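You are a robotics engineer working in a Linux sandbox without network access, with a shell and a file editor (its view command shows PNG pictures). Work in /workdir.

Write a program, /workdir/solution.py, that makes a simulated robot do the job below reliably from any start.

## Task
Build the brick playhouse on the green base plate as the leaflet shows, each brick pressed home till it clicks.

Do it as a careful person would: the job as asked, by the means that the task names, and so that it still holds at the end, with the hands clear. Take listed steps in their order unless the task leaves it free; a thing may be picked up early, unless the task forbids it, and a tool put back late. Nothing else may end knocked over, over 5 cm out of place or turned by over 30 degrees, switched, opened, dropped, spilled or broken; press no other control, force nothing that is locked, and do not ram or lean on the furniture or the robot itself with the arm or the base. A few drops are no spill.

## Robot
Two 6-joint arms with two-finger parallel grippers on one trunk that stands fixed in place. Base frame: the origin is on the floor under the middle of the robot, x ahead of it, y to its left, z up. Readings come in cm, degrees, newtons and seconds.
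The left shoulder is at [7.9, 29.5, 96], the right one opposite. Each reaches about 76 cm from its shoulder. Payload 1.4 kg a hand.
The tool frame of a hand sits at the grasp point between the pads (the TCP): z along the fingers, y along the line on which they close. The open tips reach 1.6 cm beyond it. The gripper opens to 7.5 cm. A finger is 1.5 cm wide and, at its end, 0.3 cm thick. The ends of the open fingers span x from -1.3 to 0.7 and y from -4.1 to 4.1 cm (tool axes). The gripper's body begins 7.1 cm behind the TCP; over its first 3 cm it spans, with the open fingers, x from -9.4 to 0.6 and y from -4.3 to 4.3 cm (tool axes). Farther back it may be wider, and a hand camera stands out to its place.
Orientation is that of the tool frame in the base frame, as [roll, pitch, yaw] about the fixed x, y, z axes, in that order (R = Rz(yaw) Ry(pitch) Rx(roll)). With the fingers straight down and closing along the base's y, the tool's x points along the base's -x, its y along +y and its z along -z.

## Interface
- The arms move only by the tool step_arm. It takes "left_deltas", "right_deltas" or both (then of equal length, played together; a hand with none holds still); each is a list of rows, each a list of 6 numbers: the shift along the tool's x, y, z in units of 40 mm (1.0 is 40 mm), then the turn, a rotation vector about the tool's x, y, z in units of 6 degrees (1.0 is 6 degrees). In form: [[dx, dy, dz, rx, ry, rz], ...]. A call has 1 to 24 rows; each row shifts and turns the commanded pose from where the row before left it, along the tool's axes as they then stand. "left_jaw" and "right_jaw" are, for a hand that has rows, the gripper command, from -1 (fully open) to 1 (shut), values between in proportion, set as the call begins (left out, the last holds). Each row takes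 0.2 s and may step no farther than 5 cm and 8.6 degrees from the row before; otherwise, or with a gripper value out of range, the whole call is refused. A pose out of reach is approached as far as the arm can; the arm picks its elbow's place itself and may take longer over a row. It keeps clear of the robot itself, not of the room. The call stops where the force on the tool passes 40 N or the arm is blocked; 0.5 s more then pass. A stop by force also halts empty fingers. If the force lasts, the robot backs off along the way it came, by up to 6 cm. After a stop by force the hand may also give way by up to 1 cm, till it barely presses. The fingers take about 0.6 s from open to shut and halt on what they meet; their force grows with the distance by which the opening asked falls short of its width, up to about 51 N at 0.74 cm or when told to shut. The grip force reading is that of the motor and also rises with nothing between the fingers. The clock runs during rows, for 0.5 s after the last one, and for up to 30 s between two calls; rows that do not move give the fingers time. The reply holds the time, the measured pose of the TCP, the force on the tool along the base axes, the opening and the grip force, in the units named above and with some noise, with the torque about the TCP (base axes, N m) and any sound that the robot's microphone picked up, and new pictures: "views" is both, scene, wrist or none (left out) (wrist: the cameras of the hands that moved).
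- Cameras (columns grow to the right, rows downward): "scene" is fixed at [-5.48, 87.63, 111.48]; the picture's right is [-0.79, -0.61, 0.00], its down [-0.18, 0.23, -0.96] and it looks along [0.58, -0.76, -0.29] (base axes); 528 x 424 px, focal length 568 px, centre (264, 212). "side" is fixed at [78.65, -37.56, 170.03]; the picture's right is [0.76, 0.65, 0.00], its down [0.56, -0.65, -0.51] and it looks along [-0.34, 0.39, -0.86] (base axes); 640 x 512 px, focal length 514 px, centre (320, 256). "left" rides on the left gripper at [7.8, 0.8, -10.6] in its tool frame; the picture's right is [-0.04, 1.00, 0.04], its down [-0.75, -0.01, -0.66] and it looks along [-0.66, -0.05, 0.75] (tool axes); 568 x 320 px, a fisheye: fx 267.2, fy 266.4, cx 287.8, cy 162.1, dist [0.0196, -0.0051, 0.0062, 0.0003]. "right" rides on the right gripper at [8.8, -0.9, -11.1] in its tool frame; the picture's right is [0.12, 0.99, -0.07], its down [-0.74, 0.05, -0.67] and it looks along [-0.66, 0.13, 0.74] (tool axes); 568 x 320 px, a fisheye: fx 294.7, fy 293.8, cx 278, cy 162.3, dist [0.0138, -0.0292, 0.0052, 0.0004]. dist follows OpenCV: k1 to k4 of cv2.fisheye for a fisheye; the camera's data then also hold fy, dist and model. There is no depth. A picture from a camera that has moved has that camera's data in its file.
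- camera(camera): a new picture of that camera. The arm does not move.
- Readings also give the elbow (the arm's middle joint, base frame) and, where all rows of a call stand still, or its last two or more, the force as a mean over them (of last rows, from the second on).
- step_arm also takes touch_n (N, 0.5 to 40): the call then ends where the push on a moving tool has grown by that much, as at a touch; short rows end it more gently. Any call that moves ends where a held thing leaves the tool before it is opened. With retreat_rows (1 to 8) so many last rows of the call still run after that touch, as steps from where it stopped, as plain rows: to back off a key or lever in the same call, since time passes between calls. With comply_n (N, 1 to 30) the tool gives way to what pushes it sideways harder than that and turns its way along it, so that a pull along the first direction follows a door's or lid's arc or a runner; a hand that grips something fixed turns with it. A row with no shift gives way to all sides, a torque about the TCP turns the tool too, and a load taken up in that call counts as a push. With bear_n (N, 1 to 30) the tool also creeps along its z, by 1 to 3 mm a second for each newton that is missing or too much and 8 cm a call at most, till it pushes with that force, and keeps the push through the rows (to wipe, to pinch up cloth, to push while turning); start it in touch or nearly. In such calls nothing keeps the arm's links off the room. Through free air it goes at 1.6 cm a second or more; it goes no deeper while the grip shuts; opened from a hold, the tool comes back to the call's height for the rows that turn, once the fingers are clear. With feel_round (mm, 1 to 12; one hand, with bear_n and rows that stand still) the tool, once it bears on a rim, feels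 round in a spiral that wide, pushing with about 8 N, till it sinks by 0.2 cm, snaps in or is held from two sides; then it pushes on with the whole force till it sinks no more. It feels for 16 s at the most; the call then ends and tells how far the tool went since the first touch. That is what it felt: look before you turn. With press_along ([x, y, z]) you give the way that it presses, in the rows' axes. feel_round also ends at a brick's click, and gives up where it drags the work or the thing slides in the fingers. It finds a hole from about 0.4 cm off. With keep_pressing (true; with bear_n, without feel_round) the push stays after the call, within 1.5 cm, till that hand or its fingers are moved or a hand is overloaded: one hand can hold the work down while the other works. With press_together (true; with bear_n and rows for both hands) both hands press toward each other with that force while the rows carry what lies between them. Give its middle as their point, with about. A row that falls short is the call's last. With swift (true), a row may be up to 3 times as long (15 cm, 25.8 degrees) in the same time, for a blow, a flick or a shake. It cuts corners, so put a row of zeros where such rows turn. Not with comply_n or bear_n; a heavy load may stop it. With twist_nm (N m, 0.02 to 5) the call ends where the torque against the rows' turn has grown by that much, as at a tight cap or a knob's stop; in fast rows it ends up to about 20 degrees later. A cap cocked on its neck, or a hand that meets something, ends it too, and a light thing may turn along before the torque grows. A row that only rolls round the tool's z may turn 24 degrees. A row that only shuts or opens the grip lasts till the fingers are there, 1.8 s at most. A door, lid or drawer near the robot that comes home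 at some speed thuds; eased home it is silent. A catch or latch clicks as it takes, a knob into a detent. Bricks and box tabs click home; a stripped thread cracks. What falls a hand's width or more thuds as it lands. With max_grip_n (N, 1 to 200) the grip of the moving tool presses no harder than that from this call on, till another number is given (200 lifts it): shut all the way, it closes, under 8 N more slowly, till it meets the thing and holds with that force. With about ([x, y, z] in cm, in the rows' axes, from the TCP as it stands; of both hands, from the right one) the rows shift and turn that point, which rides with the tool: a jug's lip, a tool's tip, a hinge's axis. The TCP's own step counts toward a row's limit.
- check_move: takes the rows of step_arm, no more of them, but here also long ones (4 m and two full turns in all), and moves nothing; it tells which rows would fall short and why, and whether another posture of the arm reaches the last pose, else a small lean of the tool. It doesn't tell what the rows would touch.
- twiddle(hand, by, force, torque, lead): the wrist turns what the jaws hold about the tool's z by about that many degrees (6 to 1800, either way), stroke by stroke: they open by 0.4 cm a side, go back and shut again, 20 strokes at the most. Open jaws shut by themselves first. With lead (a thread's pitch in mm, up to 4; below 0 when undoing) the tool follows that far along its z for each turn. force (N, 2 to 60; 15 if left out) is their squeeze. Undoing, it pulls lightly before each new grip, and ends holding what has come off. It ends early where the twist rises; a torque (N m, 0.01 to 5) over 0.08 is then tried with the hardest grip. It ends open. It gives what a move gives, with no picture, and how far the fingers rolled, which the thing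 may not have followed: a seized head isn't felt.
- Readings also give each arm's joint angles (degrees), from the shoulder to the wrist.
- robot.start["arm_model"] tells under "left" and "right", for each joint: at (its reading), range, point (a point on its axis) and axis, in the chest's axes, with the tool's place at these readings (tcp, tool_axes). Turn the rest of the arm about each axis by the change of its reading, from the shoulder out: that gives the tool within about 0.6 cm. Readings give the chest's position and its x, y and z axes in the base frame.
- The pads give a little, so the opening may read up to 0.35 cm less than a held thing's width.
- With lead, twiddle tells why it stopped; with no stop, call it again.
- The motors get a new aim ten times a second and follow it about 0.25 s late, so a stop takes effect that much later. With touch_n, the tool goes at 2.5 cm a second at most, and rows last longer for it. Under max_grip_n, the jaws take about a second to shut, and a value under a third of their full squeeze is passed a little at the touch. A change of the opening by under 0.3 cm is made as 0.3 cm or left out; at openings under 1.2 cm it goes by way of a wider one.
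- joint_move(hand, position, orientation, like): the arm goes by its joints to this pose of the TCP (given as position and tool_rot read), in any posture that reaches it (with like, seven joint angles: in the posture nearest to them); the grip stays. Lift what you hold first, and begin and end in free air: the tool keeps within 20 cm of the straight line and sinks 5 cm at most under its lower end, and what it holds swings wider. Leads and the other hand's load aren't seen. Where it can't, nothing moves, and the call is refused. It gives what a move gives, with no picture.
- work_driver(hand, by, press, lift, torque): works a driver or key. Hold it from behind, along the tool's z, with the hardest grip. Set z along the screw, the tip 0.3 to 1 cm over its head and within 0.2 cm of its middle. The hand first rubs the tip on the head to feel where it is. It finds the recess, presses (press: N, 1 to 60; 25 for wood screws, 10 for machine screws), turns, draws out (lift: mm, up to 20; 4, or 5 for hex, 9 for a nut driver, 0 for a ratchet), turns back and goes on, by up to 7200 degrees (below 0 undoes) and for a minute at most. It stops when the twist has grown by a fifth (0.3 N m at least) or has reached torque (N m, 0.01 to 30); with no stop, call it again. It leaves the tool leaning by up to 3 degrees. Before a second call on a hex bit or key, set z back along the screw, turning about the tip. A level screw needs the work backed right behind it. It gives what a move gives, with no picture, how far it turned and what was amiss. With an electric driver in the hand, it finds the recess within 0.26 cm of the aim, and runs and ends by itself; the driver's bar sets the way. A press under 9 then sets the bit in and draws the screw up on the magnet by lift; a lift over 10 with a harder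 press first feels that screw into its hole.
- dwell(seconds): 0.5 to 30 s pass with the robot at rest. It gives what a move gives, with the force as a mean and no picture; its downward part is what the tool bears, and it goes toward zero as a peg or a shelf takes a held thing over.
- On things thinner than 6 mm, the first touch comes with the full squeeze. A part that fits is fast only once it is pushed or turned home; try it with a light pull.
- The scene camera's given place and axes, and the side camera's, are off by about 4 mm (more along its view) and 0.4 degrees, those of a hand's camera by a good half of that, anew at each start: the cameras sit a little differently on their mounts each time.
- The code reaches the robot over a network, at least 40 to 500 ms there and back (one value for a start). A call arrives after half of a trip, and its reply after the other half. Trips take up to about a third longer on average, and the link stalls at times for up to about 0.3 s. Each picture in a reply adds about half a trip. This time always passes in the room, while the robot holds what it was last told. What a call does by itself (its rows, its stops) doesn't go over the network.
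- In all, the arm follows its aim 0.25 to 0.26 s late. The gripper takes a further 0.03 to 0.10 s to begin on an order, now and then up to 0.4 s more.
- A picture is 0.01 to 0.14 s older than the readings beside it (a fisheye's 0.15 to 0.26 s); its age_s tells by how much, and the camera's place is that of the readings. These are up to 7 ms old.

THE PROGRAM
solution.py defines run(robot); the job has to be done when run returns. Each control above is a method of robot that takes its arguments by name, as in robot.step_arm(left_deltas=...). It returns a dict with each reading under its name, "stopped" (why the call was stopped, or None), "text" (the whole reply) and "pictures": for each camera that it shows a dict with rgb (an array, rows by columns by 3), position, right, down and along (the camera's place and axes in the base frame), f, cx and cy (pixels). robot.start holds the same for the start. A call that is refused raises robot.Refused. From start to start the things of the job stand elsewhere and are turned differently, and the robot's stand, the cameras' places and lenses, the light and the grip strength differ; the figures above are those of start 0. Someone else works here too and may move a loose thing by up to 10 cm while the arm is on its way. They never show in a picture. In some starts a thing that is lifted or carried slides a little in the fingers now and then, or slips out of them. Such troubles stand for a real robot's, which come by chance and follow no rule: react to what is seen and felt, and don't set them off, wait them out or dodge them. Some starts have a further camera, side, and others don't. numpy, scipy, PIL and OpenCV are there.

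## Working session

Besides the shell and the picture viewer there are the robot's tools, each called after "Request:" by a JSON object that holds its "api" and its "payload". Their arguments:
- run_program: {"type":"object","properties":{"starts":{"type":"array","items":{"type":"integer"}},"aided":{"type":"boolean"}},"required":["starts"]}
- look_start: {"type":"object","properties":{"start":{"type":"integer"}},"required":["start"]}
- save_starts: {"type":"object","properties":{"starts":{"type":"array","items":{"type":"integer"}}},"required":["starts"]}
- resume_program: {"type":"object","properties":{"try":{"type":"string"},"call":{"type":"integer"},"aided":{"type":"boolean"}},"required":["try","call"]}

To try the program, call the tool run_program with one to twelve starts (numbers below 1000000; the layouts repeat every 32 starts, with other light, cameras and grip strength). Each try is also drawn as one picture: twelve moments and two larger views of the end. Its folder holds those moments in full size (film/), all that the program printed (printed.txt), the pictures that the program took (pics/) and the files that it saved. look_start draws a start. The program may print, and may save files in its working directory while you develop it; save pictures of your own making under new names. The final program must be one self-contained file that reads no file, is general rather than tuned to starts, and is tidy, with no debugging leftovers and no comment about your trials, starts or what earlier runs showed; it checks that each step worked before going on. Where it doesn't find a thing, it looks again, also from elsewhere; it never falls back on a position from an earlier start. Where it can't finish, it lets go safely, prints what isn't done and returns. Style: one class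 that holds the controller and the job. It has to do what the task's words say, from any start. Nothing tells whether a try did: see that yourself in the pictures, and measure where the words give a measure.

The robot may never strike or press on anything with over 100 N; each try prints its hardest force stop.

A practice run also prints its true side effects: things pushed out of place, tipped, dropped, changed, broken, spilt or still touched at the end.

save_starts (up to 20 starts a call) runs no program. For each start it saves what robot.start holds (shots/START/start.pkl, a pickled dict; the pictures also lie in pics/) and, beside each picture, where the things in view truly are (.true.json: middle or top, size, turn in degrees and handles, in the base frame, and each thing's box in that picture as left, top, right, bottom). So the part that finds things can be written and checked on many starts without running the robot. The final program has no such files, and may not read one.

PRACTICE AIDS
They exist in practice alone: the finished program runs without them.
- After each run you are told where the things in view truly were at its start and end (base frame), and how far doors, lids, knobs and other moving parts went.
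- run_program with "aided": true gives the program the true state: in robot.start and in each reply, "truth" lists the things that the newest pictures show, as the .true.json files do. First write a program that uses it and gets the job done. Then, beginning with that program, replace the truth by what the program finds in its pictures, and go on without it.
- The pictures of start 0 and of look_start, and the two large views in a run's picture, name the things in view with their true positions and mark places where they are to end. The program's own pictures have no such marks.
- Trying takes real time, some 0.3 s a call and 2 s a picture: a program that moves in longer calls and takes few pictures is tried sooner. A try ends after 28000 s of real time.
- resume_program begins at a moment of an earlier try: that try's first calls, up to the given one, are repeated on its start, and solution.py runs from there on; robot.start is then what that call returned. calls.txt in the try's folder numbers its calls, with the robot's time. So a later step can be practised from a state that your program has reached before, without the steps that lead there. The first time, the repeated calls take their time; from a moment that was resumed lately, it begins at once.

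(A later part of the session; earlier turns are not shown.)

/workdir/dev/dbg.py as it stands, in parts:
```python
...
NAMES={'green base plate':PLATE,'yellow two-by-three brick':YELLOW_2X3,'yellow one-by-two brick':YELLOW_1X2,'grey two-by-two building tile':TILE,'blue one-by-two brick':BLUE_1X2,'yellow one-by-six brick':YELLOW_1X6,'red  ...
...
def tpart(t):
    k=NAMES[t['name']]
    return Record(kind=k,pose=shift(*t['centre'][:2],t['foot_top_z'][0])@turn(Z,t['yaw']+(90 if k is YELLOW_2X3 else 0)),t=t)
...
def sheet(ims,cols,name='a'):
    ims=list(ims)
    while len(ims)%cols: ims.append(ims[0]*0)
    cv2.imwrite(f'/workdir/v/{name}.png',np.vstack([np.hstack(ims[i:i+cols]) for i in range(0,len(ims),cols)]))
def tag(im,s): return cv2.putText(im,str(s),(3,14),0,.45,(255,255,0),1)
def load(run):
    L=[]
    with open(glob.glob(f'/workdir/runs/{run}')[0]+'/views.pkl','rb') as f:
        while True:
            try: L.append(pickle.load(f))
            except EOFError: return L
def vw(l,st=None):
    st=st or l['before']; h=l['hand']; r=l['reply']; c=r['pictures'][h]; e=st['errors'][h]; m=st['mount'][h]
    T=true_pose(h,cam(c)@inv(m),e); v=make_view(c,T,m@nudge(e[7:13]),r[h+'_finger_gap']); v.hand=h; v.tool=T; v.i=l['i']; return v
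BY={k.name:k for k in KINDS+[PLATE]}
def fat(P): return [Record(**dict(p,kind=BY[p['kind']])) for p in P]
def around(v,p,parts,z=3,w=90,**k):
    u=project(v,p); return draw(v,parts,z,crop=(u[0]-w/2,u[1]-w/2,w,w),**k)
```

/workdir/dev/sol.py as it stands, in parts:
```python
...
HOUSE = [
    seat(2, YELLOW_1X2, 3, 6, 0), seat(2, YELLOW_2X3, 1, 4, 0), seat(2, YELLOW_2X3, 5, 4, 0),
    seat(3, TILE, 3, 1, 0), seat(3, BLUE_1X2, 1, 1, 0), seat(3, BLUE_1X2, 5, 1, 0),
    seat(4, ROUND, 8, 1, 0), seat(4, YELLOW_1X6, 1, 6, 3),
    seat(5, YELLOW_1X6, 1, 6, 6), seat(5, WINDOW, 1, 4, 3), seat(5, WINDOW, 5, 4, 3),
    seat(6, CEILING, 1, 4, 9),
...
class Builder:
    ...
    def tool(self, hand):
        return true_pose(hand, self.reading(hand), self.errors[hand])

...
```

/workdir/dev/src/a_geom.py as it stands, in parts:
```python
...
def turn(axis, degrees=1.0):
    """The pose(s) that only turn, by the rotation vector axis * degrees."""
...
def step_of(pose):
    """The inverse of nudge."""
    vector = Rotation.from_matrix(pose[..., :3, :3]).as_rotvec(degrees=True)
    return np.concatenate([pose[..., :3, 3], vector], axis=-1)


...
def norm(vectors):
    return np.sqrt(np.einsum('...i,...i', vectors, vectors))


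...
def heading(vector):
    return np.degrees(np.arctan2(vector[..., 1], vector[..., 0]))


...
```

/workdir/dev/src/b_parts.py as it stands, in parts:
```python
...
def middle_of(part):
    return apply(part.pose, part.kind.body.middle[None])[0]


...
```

```bash
cd /workdir && cat dev/src/n_hands.py dev/src/o_build.py dev/src/p_site.py dev/wrap.py dev/dbg.py dev/ed.py solution.py
```

```text
    # ------------------------------------------------------------ picking up and putting down

    def see_again(self, part, hand):
        """The part as a new picture shows it."""
        view, point = self.picture(hand), middle_of(part)
        part.detail = 0
        self.scan(view)
        near = [other for other in self.loose if other.kind is part.kind and norm(middle_of(other) - point) < 2.5]
        if not near:
            self.miss(point)
            raise RuntimeError(f'the {part.kind.name} is not where it was')
        return min(near, key=lambda other: norm(middle_of(other) - point))

    def pick_up(self, part, onward):
        """Hovers over a part, looks, and takes it once the picture agrees with the plan."""
        grip = None
        for looks in range(5):
            grip, last = self.best_grip(part, onward, grip), grip
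            if grip.cost > NEVER / 2:
                raise RuntimeError(f'there is no way to grip the {part.kind.name}')
            hand, gap = grip.hand, min(grip.width + np.clip(0.3 + grip.room, 0.7, 1.8), FULL_GAP)
            if last and (last.hand, last.index) == (hand, grip.index) and norm((last.pose - grip.pose)[:3, 3]) < 1.5:
                break
            top = apply(part.pose, part.kind.hull.corners)[:, 2].max() - apply(grip.pose, FINGER_RIM)[:, 2].min()
            self.travel(hand, shift(way_out(grip.pose) * (top + 2 + (180 - lean(grip.pose)) / 15)) @ grip.pose, gap)
            part = self.see_again(part, hand)
        else:
            raise RuntimeError(f'the pictures of the {part.kind.name} do not agree')
        above = shift(way_out(grip.pose) * (top + 0.6)) @ grip.pose
        self.follow(hand, [above], stride=1, gap=gap)
        self.settle(hand, above, 0.1, 0.4)
        self.lower(hand, part, grip.pose)
        self.play(hand, [], gap=0, pause=3)
        if abs(self.gap(hand) - grip.width + 0.13) > 0.45:
            self.let_go(hand, gap)
            raise RuntimeError(f'the fingers did not close on the {part.kind.name} as they should')
        self.loose = [other for other in self.loose if other is not part]
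        self.held = Record(hand=hand, kind=part.kind, pose=inv(self.tool(hand)) @ part.pose, width=grip.width)
        self.rise(hand, 3)
        self.check_grip(self.picture(hand))

    def shift_to(self, hand, goal, **options):
        """A short move from where the tool is, which keeps the aim's lead on the reading."""
        joints = joints_for(hand, np.array([self.aim[hand], reading_for(hand, goal, self.errors[hand]), self.reading(hand)]))
        self.follow(hand, [true_pose(hand, tool_pose(hand, joints[0] + joints[1] - joints[2]), self.errors[hand])], **options)

    def lower(self, hand, part, goal):
        """Brings the open fingers down round a part; where height matters, they first feel for the ground."""
        corners = apply(part.pose, part.kind.body.corners)[:, 2]
        spare = apply(goal @ up(self.longer.get(hand, 0)), FINGER_RIM)[:, 2].min() - np.sort(corners)[:4].mean()
        if not askew(part) and (spare < 0.3 or spare < 0.9 and part.level and hand not in self.longer):
            self.push(hand, up(-spare - 0.3) @ goal, TIP * Z, -3.5 * Z, stride=0.8, pause=1)
            early = self.tool(hand)[2, 3] - goal[2, 3] + spare
            if abs(early) < 0.55:
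                goal = up(early) @ goal
                if len(part.kind.studs):
                    self.longer[hand] = self.longer.get(hand, 0) + early
            self.follow(hand, [goal], stride=1)
        else:
            self.shift_to(hand, goal, stride=0.8)
        self.settle(hand, goal, 0.25, 0.08 if spare < 0.3 else 0.2)

    def rise(self, hand, height):
        tool = self.tool(hand)
        goal = reading_for(hand, shift(height * way_out(tool)) @ tool, self.errors[hand])
        self.follow(hand, [true_pose(hand, raised(hand, goal, 0, 0), self.errors[hand])], stride=1.2)

    def let_go(self, hand, gap):
        self.play(hand, [], gap=gap, pause=2)
        self.held = None
        self.rise(hand, 4.5)

    def check_grip(self, view):
        """Sees how the held part now sits between the fingers."""
        held = self.held
        if self.gap(held.hand) < held.width - 0.9:
            raise RuntimeError(f'the {held.kind.name} has slipped out')
        evidence = colours_in(view, self.palette[held.hand])[held.kind.colour] * view.open

        def fit_from(pose, spread):
            part = fitted(view, held.kind, view.tool @ pose, view.tool, spread, evidence, [])
            return part or Record(score=0, pose=view.tool @ pose)

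        loosely = (0.4, 0.2, 0.25, 1.5, 6, 8 if held.kind.shape == 'round' else 1.5)
        best = fit_from(held.pose, loosely)
        if best.score < 0.74:
            for x, z, pitch in grid((-0.7, 0, 0.7), (-0.3, 0.4), (-18, 0, 18)):
                part = fit_from(shift(x, 0, z + 1) @ turn(Y, pitch) @ up(-1) @ held.pose, loosely)
                part.score -= 0.03
                best = max(best, part, key=lambda found: found.score)
        if best.score > 0.45:
            held.pose = inv(view.tool) @ best.pose
        held.score = best.score

    def held_grip(self):
        return (inv(self.held.pose) @ up(self.longer.get(self.held.hand, 0)))[None]

    def best_stop(self, outlook):
        """The best place to put the held part down, and what it costs from here on."""
        poses = outlook.stops @ self.held_grip()
        costs = self.costs(self.held.hand, poses) + np.minimum(outlook.from_stop, 100)
        usable = costs < NEVER
        ground = Record(pose=up(-0.4) @ self.mat.pose, half=self.mat.half)
        costs[usable] += tightness(elbow_room(ground, self.house() + self.loose, poses[usable],
                                              np.full(usable.sum(), self.held.width + 1)))
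        return outlook.stops[costs.argmin()], costs.min()

    def put_down(self, pose):
        """Sets the held part on the mat, by touch, and lets go."""
        held, goal = self.held, pose @ inv(self.held.pose)
        self.travel(held.hand, up(2.5) @ goal)
        self.push(held.hand, up(-0.3) @ goal, TIP * Z, -2.5 * Z, stride=0.7, pause=1)
        self.follow(held.hand, [up(0.1) @ self.tool(held.hand)])
        self.loose.append(Record(kind=held.kind, pose=self.carried()[0].pose, level=True, score=0.8, detail=0))
        self.let_go(held.hand, min(held.width + 1.6, FULL_GAP))

    # ------------------------------------------------------------ pressing a brick home

    def sight_seat(self, seat_pose):
        """The tool pose that has the held part in its seat, from one picture of both the part and the house."""
        view = self.picture(self.held.hand)
        self.check_grip(view)
        if not view.plate_studs:
            raise RuntimeError('the base plate is not where it was')
        plate = view.pose @ view.plate
        result = fit(view, standing(plate, self.built), plate, (0.3, 0.3, 0.3, 0.6, 0.6, 1), self.carried() + self.loose, 0.15)
        return result.motion @ plate @ seat_pose @ inv(self.held.pose) @ inv(view.tool) @ self.tool(view.hand)

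    def press_home(self, place, way_round):
        """Brings the held brick over its studs by sight and presses till it clicks."""
        hand, seat_pose = self.held.hand, place.pose @ way_round
        beside = [other for other in self.built if other.pose[2, 3] == place.pose[2, 3] and (
            np.abs(other.pose - place.pose)[:2, 3] < (other.kind.size + place.kind.size)[:2] / 2 + 0.1).all()]
        berth = 0.3 * sum(np.sign((place.pose - other.pose)[0, 3]) for other in beside) * self.plate[:3, 0]
        height = max([other.kind.size[2] for other in beside], default=0) + STUD_HEIGHT + 1.2
        self.travel(hand, shift(berth + height * Z) @ self.plate @ seat_pose @ inv(self.held.pose))
        for attempt in range(4):
            goal = self.sight_seat(seat_pose)
            if beside and attempt == 0:
                self.settle(hand, shift(berth + (height - 0.5) * Z) @ goal, 0.12, 0.5)
                self.shift_to(hand, shift(berth + 1.1 * Z) @ goal, stride=0.6)
            for _ in range(3):
                self.settle(hand, up(0.85) @ goal, 0.05, 0.25)
                goal = self.sight_seat(seat_pose)
                if norm(((goal - self.tool(hand)) @ self.held.pose)[:2, 3]) < 0.12:
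                    break
            self.settle(hand, up(0.75) @ goal, 0.04, 0.25)
            if self.press(hand, goal, self.held.pose[:3, 3], 1.5 + 0.5 * attempt if attempt else 0):
                return
            self.follow(hand, [up(1.6) @ goal], stride=0.6)
        raise RuntimeError(f'the {place.kind.name} does not click')

    def press(self, hand, goal, point, wiggle):
        """Presses down harder and harder till there is a click, then eases off. Tells whether it clicked."""
        self.sounds = []
        self.shift_to(hand, up(0.2) @ goal, stride=0.25)
        rest = true_pose(hand, self.aim[hand], self.errors[hand])
        if wiggle:
            circles = np.tile(ring(wiggle, 0, 7), (3, 1)) * np.sin(np.linspace(0, np.pi, 21))[:, None]
            self.push(hand, rest, point, circles - 2.5 * Z)
        for force in (8, 18, 26, 33):
            if not self.push(hand, rest, point, -force * Z, stride=0.8, pause=1) or 'click' in self.sounds:
                break
        self.follow(hand, [up(-0.2) @ self.tool(hand)], stride=2)
        return self.sounds[-1:] == ['click']

    def add(self, place):
        """Fetches a brick for a seat, by way of other grips or the other hand if need be, and presses it home."""
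        for _ in range(14):
            try:
                if not self.held:
                    parts = self.find(place.kind)
                    outlooks = [self.outlook(place, self.plate, part) for part in parts]
                    best = np.argmin([self.best_grip(p, o.onward).cost for p, o in zip(parts, outlooks)])
                    self.pick_up(parts[best], outlooks[best].onward)
                held = self.held
                cost, way_round = self.seat_costs(held.hand, place, self.plate, self.held_grip(), held.width)
                stop, stop_cost = self.best_stop(self.outlook(place, self.plate))
                if stop_cost + 1 < cost[0]:
                    self.put_down(stop)
                    continue
                self.press_home(place, way_round[0])
                self.built.append(place)
                self.let_go(held.hand, held.width + (0.25 if place.kind is TILE else 0.8))
                return
            except RuntimeError as trouble:
                print(f'step {place.step}: {trouble}; trying again')
                self.recover()
        raise LookupError(f'the {place.kind.name} could not be pressed home')

    def recover(self):
        held = self.held
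        if held and self.gap(held.hand) < held.width - 0.9:
            self.held = None
            self.miss(self.tool(held.hand)[:3, 3])

    def build(self):
        for hand in SIDE:
            self.park(hand)
        self.survey()
        self.set_plate()
        for place in HOUSE:
            self.add(place)
        for hand in SIDE:
            self.park(hand)

    # ------------------------------------------------------------ where to build

    def site_costs(self, sites):
        """What it would cost to build the house with the plate at each of these poses."""
        pitches = turn(Z, [[0], [180]]) @ turn(Y, np.array([-34, -22, -11, 0, 11, 22, 34]))
        grips = pitches.reshape(-1, 4, 4) @ FINGERS_DOWN @ up(-TIP)
        tips = np.array([shift(HOUSE[n].pose[:3, 3] + rise * Z) for n, rise in ((1, 0.5), (4, 2), (6, 2), (2, 0.5), (13, 4), (14, 4), (17, 4))])
        fetching = []
        for hand in SIDE:
            seats = 2 * self.costs(hand, sites[:, None, None] @ tips[:, None] @ grips).min(axis=2)
            away = np.array([norm((middle_of(part) - SHOULDER[hand])[:2]) for part in self.loose])
            fetching.append(np.minimum(seats, 60)[..., None] + (REGRIP + 1) * np.clip((away - 48) / 10, 0, 1))
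        return np.min(fetching, axis=0).mean(axis=1).sum(axis=1)

    def set_plate(self):
        sites = self.plate @ turn(Z, [0, 180])
        costs = self.site_costs(sites)
        print('site', costs)
        self.plate = sites[costs.argmin()]
"""dev wrapper: logs every picture and call"""
import sys,pickle,time,os,traceback,copy
import numpy as np, cv2
cv2.setNumThreads(1)
np.set_printoptions(precision=2, suppress=True, linewidth=190)
def slim(parts): return [dict({k:v for k,v in vars(p).items() if k!='kind'},kind=p.kind.name) for p in parts]
def make(sol):
    class Dev(sol.Builder):
        n=0; pics=0
        def play(s,hand,aims,**k):
            r=super().play(hand,aims,**k)
            if not r: print('   !! stopped',s.reply['stopped'],s.reply['text'][-200:] if not s.reply['stopped'] else '')
            return r
        def state(s): return dict(errors=s.errors,plate=s.plate,mat=s.mat,built=len(s.built),loose=slim(s.loose),held=s.held and slim([s.held])[0],mount=s.mount,palette=s.palette,aim=s.aim,parked=s.parked,sightings=s.sightings)
        def picture(s,hand):
            st=copy.deepcopy(s.state())
            v=super().picture(hand)
            with open('views.pkl','ab') as f: pickle.dump(dict(i=s.pics,call=s.robot.n,hand=hand,reply=s.reply,before=st,plate=s.plate,studs=v.plate_studs),f)
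            v.i=s.pics; s.pics+=1
            return v
        def P(s,*a): print('[%d|%d]'%(s.robot.n,s.pics),*a,flush=True)
        def tr(s,kind,p):
            from dbg import NAMES
            T=[t for t in s.reply.get('truth',[]) if NAMES[t['name']].name==kind.name and np.linalg.norm(np.array(t['centre'])-p)<3]
            return T[0] if T else None
        def pick_up(s,part,onward):
            s.P('pick',part.kind.name,sol.middle_of(part),'lean %d sc %.2f'%(sol.lean(part.pose),part.score)); super().pick_up(part,onward)
        def lower(s,hand,part,goal):
            super().lower(hand,part,goal); s.P('  grip',hand,'sc %.2f slant %d'%(part.score,180-sol.lean(goal)),'miss',(s.tool(hand)-goal)[:3,3],{k:round(float(v),2) for k,v in s.longer.items()})
        def check_grip(s,view):
            p=s.held.pose; super().check_grip(view); d=sol.step_of(sol.inv(sol.shift(p[:3,3]))@s.held.pose@sol.inv(p)@sol.shift(p[:3,3]))
            s.P('  held sc %.2f'%s.held.score,d,'gap',s.gap(s.held.hand))
        def sight_seat(s,sp):
            g=super().sight_seat(sp); s.P('  seat off',((s.tool(s.held.hand)-g)@s.held.pose)[:3,3]); return g
        def put_down(s,pose): s.P('  put down',pose[:3,3],'lean %d'%sol.lean(pose)); super().put_down(pose)
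        def press(s,hand,goal,point,wiggle):
            s.goal=goal; s.P('  press from',(s.tool(hand)-goal)[:3]@np.r_[point,1],'slant %d'%(180-sol.lean(goal)))
            r=super().press(hand,goal,point,wiggle); s.goal=None; s.P('  PRESS',r,wiggle,s.sounds); return r
        goal=None
        def push(s,hand,pose,point,force,**k):
            r=super().push(hand,pose,point,force,**k)
            if s.goal is not None: s.P('     push',np.atleast_2d(force)[-1,2],(s.tool(hand)-s.goal)[:3]@np.r_[point,1],s.reply[hand+'_wrist_force'],s.reply.get('heard',''))
            return r
        def add(s,place):
            s.P('=== seat',len(s.built),place.kind.name,'t',s.reply['time'],'cpu %d'%time.process_time())
            pickle.dump(s.dump(),open('state%d.pkl'%s.robot.n,'wb')); super().add(place)
        def dump(s): return {k:v for k,v in vars(s).items() if k not in('robot','reply','yaws','loose','built','held','keep_free')}|dict(loose=slim(s.loose),built=len(s.built))
        def restore(s,f):
            d=pickle.load(open(f,'rb')); BY={k.name:k for k in sol.KINDS}; vars(s).update(d)
            s.loose=[sol.Record(**dict(p,kind=BY[p['kind']])) for p in d['loose']]; s.built=sol.HOUSE[:d['built']]; s.robot.n=int(f.split('state')[-1][:-4])
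        def survey(s):
            super().survey(); import collections
            c=collections.Counter(p.kind.name for p in s.loose); c.subtract(s.needed())
            s.P('survey',{k:v for k,v in c.items() if v},np.sort([p.score for p in s.loose])[:4],'mat',s.mat.half); pickle.dump(s.state(),open('state.pkl','wb'))
    return Dev
class Count:
    def __init__(s,robot): s.r=robot; s.n=0; s.start=robot.start; s.Refused=robot.Refused
    def __getattr__(s,name):
        def f(**k):
            s.n+=1; return getattr(s.r,name)(**k)
        return f
def main(sol,robot):
    out=sys.stdout; sys.stdout=open('log.txt','w',buffering=1)
    b=make(sol)(Count(robot))
    try:
        if robot.start['time']>0:
            b.restore(open('/workdir/dev/resume.txt').read().strip())
            for place in sol.HOUSE[len(b.built):]: b.add(place)
        else: b.build()
    except Exception: traceback.print_exc(file=sys.stdout)
    b.P('END built',len(b.built),'t',b.reply['time'],'cpu %d'%time.process_time())
    sys.stdout=out; print('built',len(b.built))
import sys,pickle,glob,json,time; sys.path.insert(0,'/workdir/dev')
from sol import *
import sol
np.set_printoptions(precision=2, suppress=True, linewidth=190)
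NAMES={'green base plate':PLATE,'yellow two-by-three brick':YELLOW_2X3,'yellow one-by-two brick':YELLOW_1X2,'grey two-by-two building tile':TILE,'blue one-by-two brick':BLUE_1X2,'yellow one-by-six brick':YELLOW_1X6,'red round brick':ROUND,'white one-by-two window frame':WINDOW,'white three-by-six building plate':CEILING,'orange two-by-three sloped brick':SLOPE}
def rd(r,h):
    T=shift(r[h+'_position']); T[:3,:3]=Rotation.from_euler('xyz',r[h+'_tool_rot'],degrees=True).as_matrix(); return T
def cam(c):
    T=shift(c['position']); T[:3,:3]=np.array([c['right'],c['down'],c['along']]).T; return T
def tpart(t):
    k=NAMES[t['name']]
    return Record(kind=k,pose=shift(*t['centre'][:2],t['foot_top_z'][0])@turn(Z,t['yaw']+(90 if k is YELLOW_2X3 else 0)),t=t)
def draw(view,parts,z=3,blockers=(),crop=None,label=True,mask=True):
    im=cv2.resize(view.lens['rgb'][...,::-1],None,fx=z,fy=z,interpolation=cv2.INTER_CUBIC)
    if mask:
        m=cv2.resize(view.open.view(np.uint8),None,fx=z,fy=z,interpolation=cv2.INTER_NEAREST)
        cv2.drawContours(im,cv2.findContours(m,cv2.RETR_LIST,cv2.CHAIN_APPROX_SIMPLE)[0],-1,(255,128,0),1)
    for p in parts:
        P,_,o,S=visible_features(view,p,[q for q in (*parts,*blockers) if q is not p])
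        for u in project(view,np.vstack([P,S])): cv2.circle(im,tuple(np.rint(((u+.5)*z-.5)*8).astype(int)),6 if z>1.6 else 2,(255,0,255),-1,cv2.LINE_AA,3)
        if label and len(P):
            u=project(view,P); cv2.putText(im,p.kind.name.split()[1][:4]+(' %d'%(100*p.score) if hasattr(p,'score') else ''),(int(u[:,0].min()*z),int(u[:,1].max()*z+11)),0,.4,(0,255,0),1)
    if crop is not None:
        x,y,w,h=[int(c*z) for c in crop]; im=cv2.copyMakeBorder(im,h,h,w,w,0); im=im[y+h:y+2*h,x+w:x+2*w]
        if im.shape[:2]!=(h,w): im=np.zeros((h,w,3),'u1')
    return np.ascontiguousarray(im)
def sheet(ims,cols,name='a'):
    ims=list(ims)
    while len(ims)%cols: ims.append(ims[0]*0)
    cv2.imwrite(f'/workdir/v/{name}.png',np.vstack([np.hstack(ims[i:i+cols]) for i in range(0,len(ims),cols)]))
def tag(im,s): return cv2.putText(im,str(s),(3,14),0,.45,(255,255,0),1)
def load(run):
    L=[]
    with open(glob.glob(f'/workdir/runs/{run}')[0]+'/views.pkl','rb') as f:
        while True:
            try: L.append(pickle.load(f))
            except EOFError: return L
def vw(l,st=None):
    st=st or l['before']; h=l['hand']; r=l['reply']; c=r['pictures'][h]; e=st['errors'][h]; m=st['mount'][h]
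    T=true_pose(h,cam(c)@inv(m),e); v=make_view(c,T,m@nudge(e[7:13]),r[h+'_finger_gap']); v.hand=h; v.tool=T; v.i=l['i']; return v
BY={k.name:k for k in KINDS+[PLATE]}
def fat(P): return [Record(**dict(p,kind=BY[p['kind']])) for p in P]
def around(v,p,parts,z=3,w=90,**k):
    u=project(v,p); return draw(v,parts,z,crop=(u[0]-w/2,u[1]-w/2,w,w),**k)
import sys,glob
def rep(old,new,n=1):
    hits=[f for f in sorted(glob.glob('/workdir/dev/src/*.py')) if old in open(f).read()]
    assert len(hits)==1,(len(hits),old[:70])
    s=open(hits[0]).read(); assert n==0 or s.count(old)==n,(s.count(old),old[:70])
    open(hits[0],'w').write(s.replace(old,new))
def fun(text):
    """replaces the function or method that text defines"""
    import re
    text=text.strip('\n')+'\n'; m=re.match(r'( *)def (\w+)\(',text); ind,name=m.groups()
    pat=re.compile(r'^%sdef %s\(.*?\n(?:(?:%s +.*|)\n)*'%(ind,name,ind),re.M)
    hits=[f for f in sorted(glob.glob('/workdir/dev/src/*.py')) if pat.search(open(f).read())]
    assert len(hits)==1,(name,hits)
    s=open(hits[0]).read(); m=pat.search(s); old=m.group(0); tail=old[len(old.rstrip('\n'))+1:]
    open(hits[0],'w').write(s[:m.start()]+text+tail+s[m.end():])
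def show(*names):
    import re
    s=''.join(open(f).read() for f in sorted(glob.glob('/workdir/dev/src/*.py')))
    for name in names:
        m=re.search(r'^( *)def %s\(.*?\n(?:(?:\1 +.*|)\n)*'%name,s,re.M); print(m.group(0).rstrip()+'\n')
if __name__=='__main__': show(*sys.argv[1:])
import sys; sys.path.insert(0,'/workdir/dev')
import sol, wrap
def run(robot):
    wrap.main(sol, robot)
```

```bash
cd /workdir && ls runs/013_start5 | head -30 && sed -n 1,110p runs/013_start5/log.txt | cut -c1-150
```

```text
calls.txt
film
film.png
log.txt
pics
printed.txt
solution.py
state.pkl
state178.pkl
state206.pkl
state263.pkl
state420.pkl
state58.pkl
views.pkl
[58|23] survey {} [0.73 0.8  0.8  0.81] mat [16.49 42.35]
site [ 9.09 13.41]
[58|23] === seat 0 yellow 1x2 brick t 157.9 cpu 8
[58|23] pick yellow 1x2 brick [39.79 42.82 74.79] lean 0 sc 0.81
[68|24]   grip left sc 0.87 slant 0 miss [0.17 0.04 0.24] {'left': 0.14}
[71|25]   held sc 0.69 [ 0.15 -0.16 -0.41  1.01 -4.75  2.4 ] gap 1.45
[74|26]   held sc 0.80 [-0.1  -0.05  0.34  0.05  2.72  1.01] gap 1.45
[74|26]   seat off [-0.04 -0.04  0.64]
[80|27]   held sc 0.82 [-0.01 -0.01  0.05  0.04  0.64  0.34] gap 1.45
[80|27]   seat off [-0.02 -0.02  1.02]
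[84|27]   press from [0.01 0.02 0.59] slant 1
[86|27]      push -8.0 [-0.09 -0.2   0.23] [-0.4, 1.1, 7.0] 
[87|27]      push -18.0 [-0.2  -0.21  0.11] [0.6, -0.1, 17.1] 
[88|27]      push -26.0 [-0.29 -0.21  0.02] [0.8, -0.6, 24.3] 
[89|27]      push -33.0 [-0.53 -0.01 -0.31] [-1.9, 1.6, 29.8] 
[90|27]   PRESS False 0 []
[92|28]   held sc 0.79 [ 0.02 -0.02 -0.06  0.03 -0.62  0.85] gap 1.45
[92|28]   seat off [-0.36  0.12  1.13]
[97|29]   held sc 0.79 [ 0.   -0.   -0.01  0.53  0.02 -0.37] gap 1.45
[97|29]   seat off [-0.03  0.01  0.7 ]
[97|29]   press from [-0.03  0.01  0.7 ] slant 2
[99|29]      push -2.5 [-0.1  -0.05  0.35] [2.0, -2.2, 2.3] 
[100|29]      push -8.0 [-0.19 -0.11  0.26] [-1.9, 1.1, 6.7] 
[101|29]      push -18.0 [-0.22 -0.06  0.14] [-0.1, -0.5, 16.2] 
[102|29]      push -26.0 [-0.31 -0.1   0.04] [0.4, -1.0, 24.7] 
[103|29]      push -33.0 [-0.62  0.12 -0.33] [-0.4, 1.1, 29.3] 
[104|29]   PRESS False 2.0 []
[106|30]   held sc 0.80 [-0.    0.01  0.01 -0.29 -0.08 -0.22] gap 1.45
[106|30]   seat off [-0.35  0.12  1.08]
[114|31]   held sc 0.79 [-0.01  0.04  0.01 -0.33  0.   -1.2 ] gap 1.45
[114|31]   seat off [-0.1   0.    0.68]
[118|31]   press from [0.03 0.02 0.87] slant 2
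[120|31]      push -2.5 [-0.08 -0.02  0.29] [-4.8, 5.1, 3.1] 
[121|31]      push -8.0 [-0.16 -0.17  0.23] [1.5, -1.7, 9.2] 
[122|31]      push -18.0 [-0.31 -0.28  0.11] [2.2, -2.9, 18.8] 
[123|31]      push -26.0 [-0.3  -0.17  0.04] [-0.6, 0.9, 24.5] 
[124|31]      push -33.0 [-0.61  0.06 -0.43] [-0.3, 0.0, 31.3] 
[125|31]   PRESS False 2.5 []
[127|32]   held sc 0.81 [ 0.02 -0.03 -0.02  0.04  0.11  0.93] gap 1.45
[127|32]   seat off [-0.07 -0.03  0.24]
[131|33]   held sc 0.82 [-0.01  0.03 -0.01 -0.21 -0.29 -1.3 ] gap 1.45
[131|33]   seat off [-0.03 -0.04  0.25]
[133|33]   press from [-0.04 -0.01  0.8 ] slant 7
[135|33]      push -2.5 [-0.21  0.11 -0.77] [-0.1, 0.7, -0.2] 
[136|33]      push -8.0 [-0.06 -0.12 -0.91] [-2.2, 2.6, 3.8] 
[137|33]      push -18.0 [ 0.05 -0.33 -1.08] [0.3, -1.4, 16.1] 
[138|33]      push -26.0 [ 0.02 -0.3  -1.2 ] [-0.4, 1.3, 22.6] 
[139|33]      push -33.0 [ 0.04 -0.27 -1.26] [-0.1, -0.9, 29.0] 
[140|33]   PRESS False 3.0 []
step 2: the yellow 1x2 brick does not click; trying again
[143|34]   held sc 0.81 [-0.01 -0.    0.01  0.   -0.34  0.16] gap 1.45
[143|34]   seat off [-2.09  0.92  2.56]
[147|35]   held sc 0.83 [-0.04  0.    0.08  0.09  0.28 -0.31] gap 1.45
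[147|35]   seat off [-0.   -0.16  0.76]
[155|36]   held sc 0.84 [ 0.02  0.01 -0.02 -0.14  0.19 -0.06] gap 1.45
[155|36]   seat off [0.03 0.02 1.05]
[156|36]   press from [0.04 0.   0.86] slant 2
[158|36]      push -8.0 [-0.04 -0.09  0.24] [1.6, -2.4, 9.4] 
[159|36]      push -18.0 [-0.17 -0.16  0.11] [0.4, -1.1, 17.9] 
[160|36]      push -26.0 [-0.29 -0.27 -0.  ] [-0.9, 1.8, 25.9] 
[161|36]      push -33.0 [-0.68 -0.08 -0.58] [-1.2, 2.4, 31.0] 
[162|36]   PRESS False 0 []
[164|37]   held sc 0.84 [ 0.01  0.02  0.   -0.13  0.2  -0.76] gap 1.45
[164|37]   seat off [-0.04  0.02  1.21]
[167|38]   held sc 0.82 [-0.02 -0.02 -0.02 -0.11 -0.57  0.99] gap 1.45
[167|38]   seat off [-0.04 -0.    0.83]
[169|38]   press from [-0.03  0.02  0.75] slant 2
[171|38]      push -2.5 [0.02 0.04 0.23] [-3.8, 4.0, 2.5] 
[172|38]      push -8.0 [-0.01  0.01  0.13] [-1.0, 0.5, 6.2] 
[173|38]      push -18.0 [-0.12 -0.09 -0.26] [0.3, -0.3, 16.3] 
[174|38]      push -26.0 [-0.21 -0.12 -0.36] [0.0, 1.4, 23.6] 
[175|38]      push -33.0 [-0.45  0.01 -0.72] [-2.3, 1.9, 29.5] 
[176|38]   PRESS True 2.0 ['click']
[178|38] === seat 1 yellow 2x3 brick t 354.0 cpu 11
[178|38] pick yellow 2x3 brick [45.45 39.85 74.58] lean 0 sc 0.93
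[183|39]   grip left sc 0.89 slant 0 miss [ 0.18 -0.01  0.07] {'left': 0.14}
[186|40]   held sc 0.84 [-0.03  0.15  0.07 -0.15  0.1  -0.36] gap 4.67
[188|41]   held sc 0.79 [ 0.    0.01 -0.01 -0.38 -0.21 -0.22] gap 4.67
[188|41]   seat off [-1.41  1.11  2.76]
[194|42]   held sc 0.72 [ 0.01 -0.01 -0.01  0.13  0.06  0.05] gap 4.67
[194|42]   seat off [-0.06 -0.03  0.64]
[198|42]   press from [0.01 0.02 0.64] slant 0
[200|42]      push -8.0 [-0.1  -0.1   0.13] [1.7, -1.2, 8.4] 
[201|42]      push -18.0 [-0.23 -0.13 -0.28] [0.8, -2.0, 16.5] 
[202|42]      push -26.0 [-0.25 -0.14 -0.38] [-1.0, 0.9, 24.0] 
[203|42]      push -33.0 [-0.5   0.04 -0.65] [-1.7, 0.9, 30.5] click, pop
[204|42]   PRESS True 0 ['click', 'pop', 'click']
[206|42] === seat 2 yellow 2x3 brick t 398.9 cpu 12
[206|42] pick yellow 2x3 brick [ 38.27 -47.36  74.06] lean 0 sc 0.80
step 2: the pictures of the yellow 2x3 brick do not agree; trying again
[217|47] pick yellow 2x3 brick [ 38.58 -47.51  73.93] lean 0 sc 0.76
[224|48]   grip right sc 0.76 slant 10 miss [ 0.13 -0.03  0.42] {'left': 0.14, 'right': 0.34}
[227|49]   held sc 0.68 [-0.13  0.05 -0.17  1.1  -0.59  0.26] gap 4.67
[229|50]   held sc 0.73 [ 0.1   0.03 -0.08 -0.47  1.88 -0.76] gap 4.67
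[229|50]   seat off [ 0.2  -0.13  3.97]
[236|51]   held sc 0.65 [ 0.03 -0.   -0.04  0.06 -0.21 -0.11] gap 4.67
[236|51]   seat off [-0.04 -0.08  0.99]
[243|51]   press from [0.09 0.02 0.74] slant 12
[245|51]      push -8.0 [-0.08  0.    0.26] [0.1, 0.1, 9.0] 
[246|51]      push -18.0 [-0.19 -0.05  0.14] [1.2, 1.2, 18.0] 
[247|51]      push -26.0 [-0.31 -0.27 -0.16] [-2.3, -0.5, 25.1] 
[248|51]      push -33.0 [-0.53 -0.46 -0.72] [0.0, 0.9, 29.8] 
[249|51]   PRESS False 0 []
[251|52]   held sc 0.63 [-0.   -0.01  0.    0.13  0.14 -0.03] gap 4.67
[251|52]   seat off [-0.08 -0.11  1.27]
[255|53]   held sc 0.66 [ 0.01  0.01 -0.   -0.36  0.05 -0.2 ] gap 4.67
[255|53]   seat off [-0.05  0.02  1.09]
[256|53]   press from [0.01 0.03 0.81] slant 12
[258|53]      push -2.5 [0.03 0.   0.35] [2.3, 1.7, 4.2] 
[259|53]      push -8.0 [-0.02 -0.07  0.21] [3.2, 3.0, 7.3] 
```

```bash
cd /workdir/dev && cat > /tmp/t1.py <<'E'
from dbg import *
L=load('013*')
print(L[27]['reply']['truth'][:2])
print(L[27]['reply']['text'])
for l in L[24:]:
    st=l['before']; 
    if not st['held']: continue
    T=l['reply']['truth']; pl=[t for t in T if 'base plate' in t['name']]
    k=BY[st['held']['kind']]; v=vw(l)
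    p=(v.tool@st['held']['pose'])[:3,3]
    b=[t for t in T if NAMES[t['name']] is k and norm(np.array(t['centre'])-p)<3]
    if not pl or not b: continue
    P=tpart(pl[0]).pose; B=tpart(b[0]).pose
    if P[:3,0]@st['plate'][:3,0]<0: P=P@turn(Z,180)
    S=P@HOUSE[st['built']].pose
    d=(B-S)[:3,3]; a=(heading(B[:3,0])-heading(S[:3,0])+45)%90-45
    if norm(d)<5: print(l['i'],l['call'],k.name,d,'yaw %.1f'%a,'plate',pl[0]['centre'],pl[0]['yaw'],pl[0]['foot_top_z'],b[0]['foot_top_z'])
E
python /tmp/t1.py 2>&1 | cut -c1-900 || true; cp /tmp/t1.py t1.py; python t1.py | cut -c1-900
```

```text
Traceback (most recent call last):
  File "/tmp/t1.py", line 1, in <module>
    from dbg import *
ModuleNotFoundError: No module named 'dbg'
[{'name': 'green base plate', 'centre': [42.1, 5.0, 74.7], 'size': [16.0, 12.8, 1.1], 'yaw': -90.0, 'tilt': 0, 'foot_top_z': [74.2, 75.3]}, {'name': 'yellow two-by-three brick', 'centre': [45.9, 40.3, 75.4], 'size': [4.8, 3.2, 2.3], 'yaw': -121.0, 'tilt': 0, 'foot_top_z': [74.2, 76.5]}]
time: 221.6
left_position: [38.05, 3.43, 78.67]
left_tool_rot: [179.8, -3.4, 92.1]
left_wrist_force: [0.8, -1.0, 0.1]
left_mean force: [1.47, -1.44, -0.68]
left_moment: [-0.01, 0.01, -0.01]
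left_finger_gap: 1.45
left_gripper_force: 57.3
left_joint angles: [44.8, 51.2, 0.0, 76.4, 54.7, 92.5, -43.1]
left_elbow: [22.0, 14.11, 112.61]
right_position: [24.16, -50.06, 100.98]
right_tool_rot: [178.3, 0.2, 138.6]
right_wrist_force: [-0.7, 1.4, -1.0]
right_mean force: [-0.72, 1.42, -1.14]
right_moment: [-0.02, 0.0, 0.04]
right_finger_gap: 7.51
right_gripper_force: 0.0
right_joint angles: [-47.8, 9.5, 0.0, 87.5, 83.0, 88.3, -6.5]
right_elbow: [10.31, -34.7, 122.0]
left joints allow a turn about the tool's z of: [70.0, -170.0]
chest position: [-0.0, -0.0, 96.03]
chest axes: [[1.0, 0.0, 0.0], [0.0, 1.0, 0.0], [0.0, 0.0, 1.0]]
25 74 yellow 1x2 brick [ 0.   -0.1   0.56] yaw 3.0 plate [42.1, 5.0, 74.7] -90.0 [74.2, 75.3] [75.4, 78.0]
26 80 yellow 1x2 brick [ 0.1  -0.    1.06] yaw 4.0 plate [42.1, 5.0, 74.7] -90.0 [74.2, 75.3] [75.9, 78.4]
27 92 yellow 1x2 brick [-0.3   0.1   1.16] yaw 4.0 plate [42.1, 5.0, 74.7] -90.0 [74.2, 75.3] [76.0, 78.4]
28 97 yellow 1x2 brick [ 0.1  -0.    0.66] yaw 5.0 plate [42.1, 5.0, 74.7] -90.0 [74.2, 75.3] [75.5, 78.0]
29 106 yellow 1x2 brick [-0.3   0.1   1.06] yaw 4.0 plate [42.2, 5.0, 74.7] -90.0 [74.2, 75.3] [75.9, 78.4]
30 114 yellow 1x2 brick [-0.1  -0.    0.66] yaw 4.0 plate [42.2, 5.0, 74.7] -90.0 [74.2, 75.3] [75.5, 78.0]
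31 127 yellow 1x2 brick [ 0.04 -0.06  1.06] yaw 1.0 plate [41.9, 5.4, 75.3] -88.0 [74.2, 76.3] [75.9, 78.3]
32 131 yellow 1x2 brick [0.11 0.01 1.56] yaw 0.0 plate [41.8, 5.6, 75.6] -84.0 [74.2, 76.9] [76.4, 78.9]
33 143 yellow 1x2 brick [-2.08  0.93  2.56] yaw -3.0 plate [43.7, 5.0, 74.7] -79.0 [74.2, 75.3] [77.4, 79.8]
34 147 yellow 1x2 brick [ 0.02 -0.07  0.86] yaw 2.0 plate [43.7, 5.0, 74.7] -79.0 [74.2, 75.3] [75.7, 78.1]
35 155 yellow 1x2 brick [0.02 0.13 1.06] yaw 2.0 plate [43.7, 5.0, 74.7] -79.0 [74.2, 75.3] [75.9, 78.4]
36 164 yellow 1x2 brick [-0.08  0.13  1.26] yaw 2.0 plate [43.7, 5.0, 74.7] -79.0 [74.2, 75.3] [76.1, 78.5]
37 167 yellow 1x2 brick [-0.08  0.13  0.86] yaw 1.0 plate [43.7, 5.0, 74.7] -79.0 [74.2, 75.3] [75.7, 78.1]
40 188 yellow 2x3 brick [-1.45  1.19  2.86] yaw -1.0 plate [43.6, 5.1, 74.7] -78.0 [74.2, 75.3] [77.7, 80.0]
41 194 yellow 2x3 brick [-0.05 -0.01  0.66] yaw -1.0 plate [43.6, 5.1, 74.7] -78.0 [74.2, 75.3] [75.5, 77.9]
49 229 yellow 2x3 brick [ 0.28 -0.07  3.96] yaw 1.0 plate [43.5, 5.1, 74.7] -78.0 [74.2, 75.3] [78.8, 81.2]
50 236 yellow 2x3 brick [-0.02 -0.07  0.96] yaw 0.0 plate [43.5, 5.1, 74.7] -78.0 [74.2, 75.3] [75.8, 78.2]
51 251 yellow 2x3 brick [-0.12 -0.17  1.16] yaw -1.0 plate [43.5, 5.0, 74.7] -78.0 [74.2, 75.3] [76.0, 78.5]
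52 255 yellow 2x3 brick [-0.02  0.03  1.06] yaw 0.0 plate [43.5, 5.0, 74.7] -78.0 [74.2, 75.3] [75.9, 78.3]
58 294 grey tile [ 0.14 -0.8   1.66] yaw -1.0 plate [43.5, 5.0, 74.7] -78.0 [74.2, 75.3] [76.5, 77.2]
59 299 grey tile [ 0.04 -0.    0.96] yaw 0.0 plate [43.5, 5.0, 74.7] -78.0 [74.2, 75.3] [75.8, 76.4]
60 313 grey tile [-0.16  0.1   1.06] yaw -1.0 plate [43.5, 4.9, 74.7] -78.0 [74.2, 75.3] [75.9, 76.6]
61 316 grey tile [0.04 0.1  1.06] yaw 0.0 plate [43.5, 4.9, 74.7] -78.0 [74.2, 75.3] [75.9, 76.6]
62 319 grey tile [-0.36 -0.    0.46] yaw 0.0 plate [43.5, 4.9, 74.7] -78.0 [74.2, 75.3] [75.3, 76.5]
63 333 grey tile [-0.56  0.1   0.56] yaw 0.0 plate [43.5, 4.9, 74.7] -78.0 [74.2, 75.3] [75.4, 76.5]
64 339 grey tile [-0.46 -0.2   0.76] yaw 0.0 plate [43.5, 4.9, 74.7] -78.0 [74.2, 75.3] [75.6, 76.8]
65 345 grey tile [-0.16 -0.2   0.86] yaw -1.0 plate [43.5, 4.9, 74.7] -78.0 [74.2, 75.3] [75.7, 76.4]
66 353 grey tile [ 0.04 -0.    0.86] yaw 0.0 plate [43.5, 4.9, 74.7] -78.0 [74.2, 75.3] [75.7, 76.4]
67 365 grey tile [-0.16 -0.7   0.96] yaw -1.0 plate [43.2, 5.6, 74.7] -78.0 [74.2, 75.3] [75.8, 76.6]
68 373 grey tile [-0.16  0.2   0.76] yaw 1.0 plate [43.2, 5.6, 74.7] -78.0 [74.2, 75.3] [75.6, 76.3]
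69 381 grey tile [-0.06 -0.    0.96] yaw 1.0 plate [43.2, 5.6, 74.7] -78.0 [74.2, 75.3] [75.8, 76.5]
70 391 grey tile [-0.18 -0.56  1.26] yaw 0.0 plate [42.9, 6.1, 74.7] -77.0 [74.2, 75.3] [76.1, 76.9]
71 395 grey tile [-0.28 -0.06  0.86] yaw 1.0 plate [42.9, 6.1, 74.7] -77.0 [74.2, 75.3] [75.7, 76.4]
72 405 grey tile [-0.48  0.14  1.46] yaw 1.0 plate [42.9, 6.1, 74.7] -77.0 [74.2, 75.3] [76.3, 77.0]
73 410 grey tile [-0.28 -0.16  0.96] yaw 1.0 plate [42.9, 6.1, 74.7] -77.0 [74.2, 75.3] [75.8, 76.5]
74 412 grey tile [-0.18  0.04  1.06] yaw 1.0 plate [42.9, 6.1, 74.7] -77.0 [74.2, 75.3] [75.9, 76.6]
```

```bash
cd /workdir/dev && cat > t1.py <<'E'
from dbg import *
L=load('013*'); ims=[]
for i in (24,26,29,37,41,50,59,61):
    l=L[i]; st=L[i+1]['before']; 
    if not st['held']: st=l['before']
    v=vw(l); h=fat([st['held']])[0]; h.pose=v.tool@h.pose
    ims.append(tag(around(v,middle_of(h),[h],z=3,w=130,label=False),i))
    print(i,step_of(st['held']['pose']), st['held']['pose'][1,:3])
sheet(ims,4)
E
python t1.py
```

```text
24 [  0.07  -0.03   2.    -3.95 175.02   1.05] [-0.04  1.    0.01]
26 [ -0.04  -0.09   2.39  -6.08 178.32   1.41] [-0.07  1.    0.02]
29 [ -0.02  -0.1    2.32  -6.46 177.61   1.78] [-0.07  1.    0.02]
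37 [ -0.05  -0.03   2.38  -2.53 177.88   0.67] [-0.03  1.    0.01]
41 [  0.11   0.02   2.42 179.79  -0.74  -0.02] [-0.01 -1.   -0.  ]
50 [   0.47    0.17    2.48   -0.61 -167.4    -0.84] [0.01 1.   0.01]
59 [   0.18    0.05    1.91 -122.14 -121.04   12.58] [ 1.   -0.01 -0.01]
61 [  -0.06    0.02    1.91 -114.79 -115.27   23.17] [ 1.    0.   -0.01]
```

View /workdir/v/a.png

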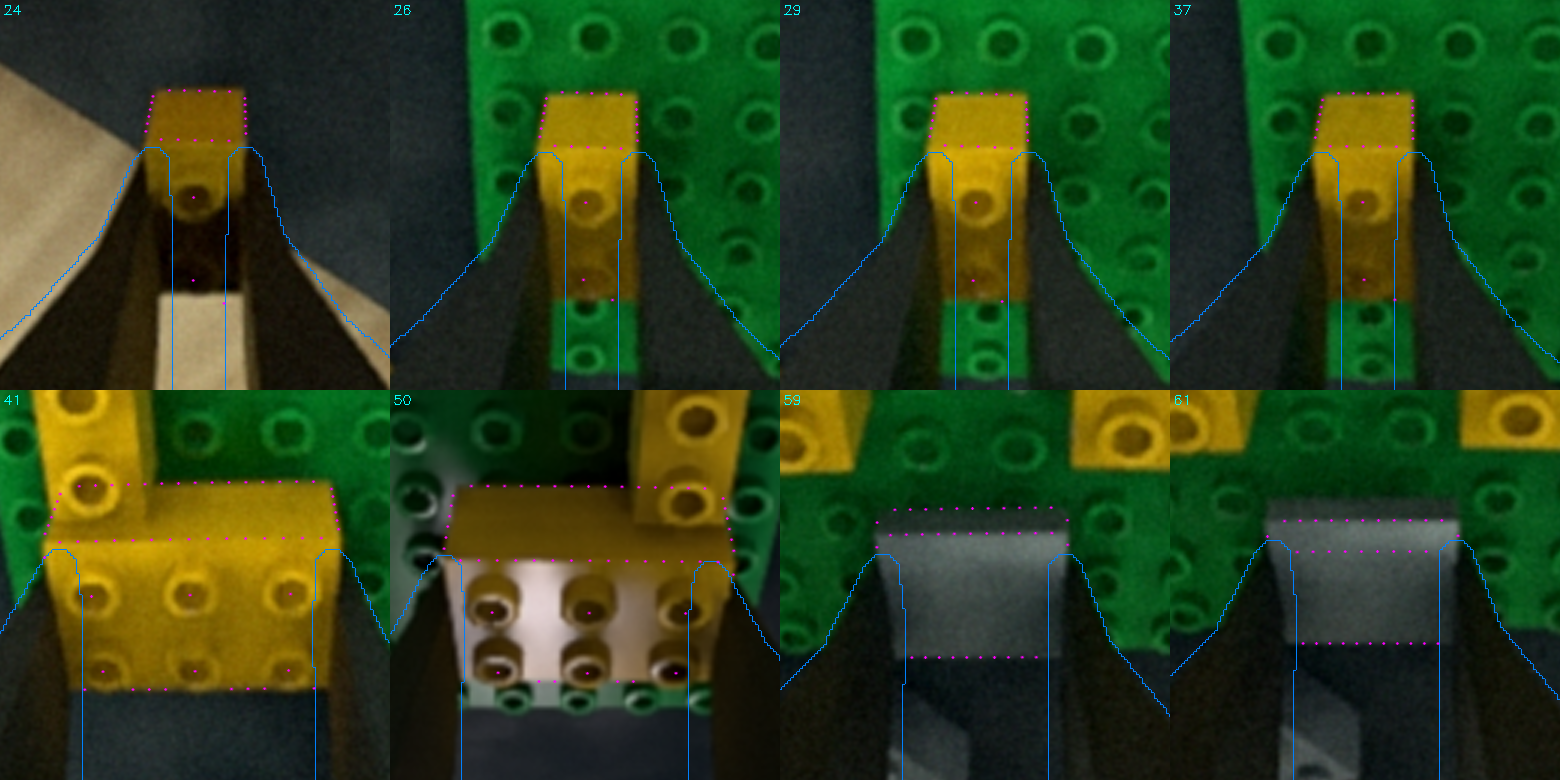

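```bash
cd /workdir && grep -il "feel" runs/0{07,08,09,10,11}*/solution.py; for r in 009 010; do echo == $r; cut -c1-260 runs/${r}_start5/printed.txt | grep -i -E "feel|click|pop|sank|drag" | head -14; done; sed -n 172,177p runs/013_start5/calls.txt | cut -c1-200;  sed -n 200,206p runs/013_start5/calls.txt | cut -c1-200
```

```text
runs/009_start5/solution.py
== 009
  bear 94.1 [45.09 10.33 77.3 ] F [0.86, 2.54, 10.69] gap 3.07 56.3 stopped in row 12 (left hand): it sank and bears again, or is held from two sides; the commanded pose is now the measured one {'the left tool went since the first touch': [-0.16, 0.14, 0.12], 
== 010
172 343.9 s step_arm
173 345.8 s step_arm
174 347.5 s step_arm
175 349.1 s step_arm
176 350.9 s step_arm
177 352.2 s step_arm
200 388.2 s step_arm
201 390.2 s step_arm
202 392.0 s step_arm
203 393.8 s step_arm
204 395.7 s step_arm
205 397.1 s step_arm
206 398.9 s step_arm
```

```bash
cd /workdir && sed -n 111,160p runs/013_start5/log.txt | cut -c1-130
```

```text
[260|53]      push -18.0 [-0.11 -0.15 -0.27] [-1.2, -1.2, 16.0] click
[261|53]   PRESS True 2.0 ['click']
[263|53] === seat 3 grey tile t 490.4 cpu 16
[263|53] pick grey tile [ 49.98 -22.36  74.11] lean 0 sc 0.73
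[270|54]   grip right sc 0.82 slant 0 miss [-0.21  0.   -0.14] {'left': 0.14, 'right': 0.34}
[273|55]   held sc 0.69 [ 0.01  0.28 -0.1   0.5   1.77  0.13] gap 3.07
[273|55]   put down [33.17  1.86 73.35] lean 0
[278|55] pick grey tile [32.82  1.39 74.71] lean 0 sc 0.80
[289|57]   grip left sc 0.73 slant 11 miss [ 0.03 -0.12 -0.11] {'left': 0.14, 'right': 0.34}
[292|58]   held sc 0.69 [ 0.09  0.1  -0.   -0.33  0.18 -0.01] gap 3.04
[294|59]   held sc 0.79 [-0.04  0.01  0.05 -0.24 -0.43 -0.1 ] gap 3.04
[294|59]   seat off [ 0.1  -0.74  1.66]
[299|60]   held sc 0.72 [-0.01  0.    0.01 -0.05  0.03 -0.28] gap 3.04
[299|60]   seat off [0.05 0.04 0.89]
[305|60]   press from [0.02 0.02 0.7 ] slant 11
[307|60]      push -8.0 [-0.01 -0.01  0.27] [1.9, -0.8, 9.5] 
[308|60]      push -18.0 [-0.09  0.1   0.1 ] [0.5, -0.9, 17.8] 
[309|60]      push -26.0 [-0.37  0.15 -0.12] [0.0, 0.9, 26.1] 
[310|60]      push -33.0 [-0.61  0.27 -0.66] [1.4, 0.1, 31.8] 
[311|60]   PRESS False 0 []
[313|61]   held sc 0.71 [-0.05 -0.03  0.05  0.13  0.46  0.35] gap 3.04
[313|61]   seat off [-0.09  0.1   1.01]
[316|62]   held sc 0.70 [-0.19 -0.   -0.05  0.23 10.79  0.32] gap 3.04
[316|62]   seat off [0.3  0.07 1.1 ]
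[319|63]   held sc 0.72 [ 0.02  0.   -0.03 -0.06  0.07  0.1 ] gap 3.04
[319|63]   seat off [-0.08  0.03  0.76]
[324|63]   press from [ 0.   -0.02  0.78] slant 22
[326|63]      push -2.5 [ 0.12 -0.01  0.46] [-1.1, 1.1, 3.5] 
[327|63]      push -8.0 [-0.01 -0.06  0.39] [-1.1, 0.5, 8.7] 
[328|63]      push -18.0 [-0.18 -0.01  0.24] [-1.0, 0.6, 18.3] 
[329|63]      push -26.0 [-0.53  0.2  -0.02] [0.9, -0.2, 26.6] 
[330|63]      push -33.0 [-0.86  0.27 -0.59] [0.2, 1.0, 30.5] 
[331|63]   PRESS False 2.0 []
[333|64]   held sc 0.73 [-0.06 -0.    0.04  0.18  1.71 -0.28] gap 3.04
[333|64]   seat off [-0.21  0.23  0.83]
[339|65]   held sc 0.71 [  0.2   -0.01   0.06   0.08 -11.11  -0.08] gap 3.04
[339|65]   seat off [-0.25 -0.16  0.88]
[345|66]   held sc 0.69 [ 0.02  0.01 -0.05  0.03 -0.43  0.06] gap 3.04
[345|66]   seat off [-0.08 -0.1   0.74]
[353|67]   held sc 0.72 [ 0.02  0.   -0.01  0.12  0.53 -0.24] gap 3.04
[353|67]   seat off [0.07 0.04 0.74]
[356|67]   press from [ 0.01 -0.01  0.66] slant 13
[358|67]      push -2.5 [ 0.14 -0.2   0.31] [2.4, -2.9, 2.1] 
[359|67]      push -8.0 [ 0.03 -0.21  0.22] [-5.6, 4.2, 7.8] 
[360|67]      push -18.0 [-0.05 -0.16  0.09] [-1.3, -2.4, 16.7] 
[361|67]      push -26.0 [-0.37 -0.04 -0.15] [2.7, -2.6, 23.9] 
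[362|67]      push -33.0 [-0.6   0.06 -0.71] [1.0, -0.2, 28.3] 
[363|67]   PRESS False 2.5 []
[365|68]   held sc 0.70 [-0.07 -0.01  0.06  0.2  -0.28  0.23] gap 3.04
[365|68]   seat off [-0.02 -0.66  0.86]
```

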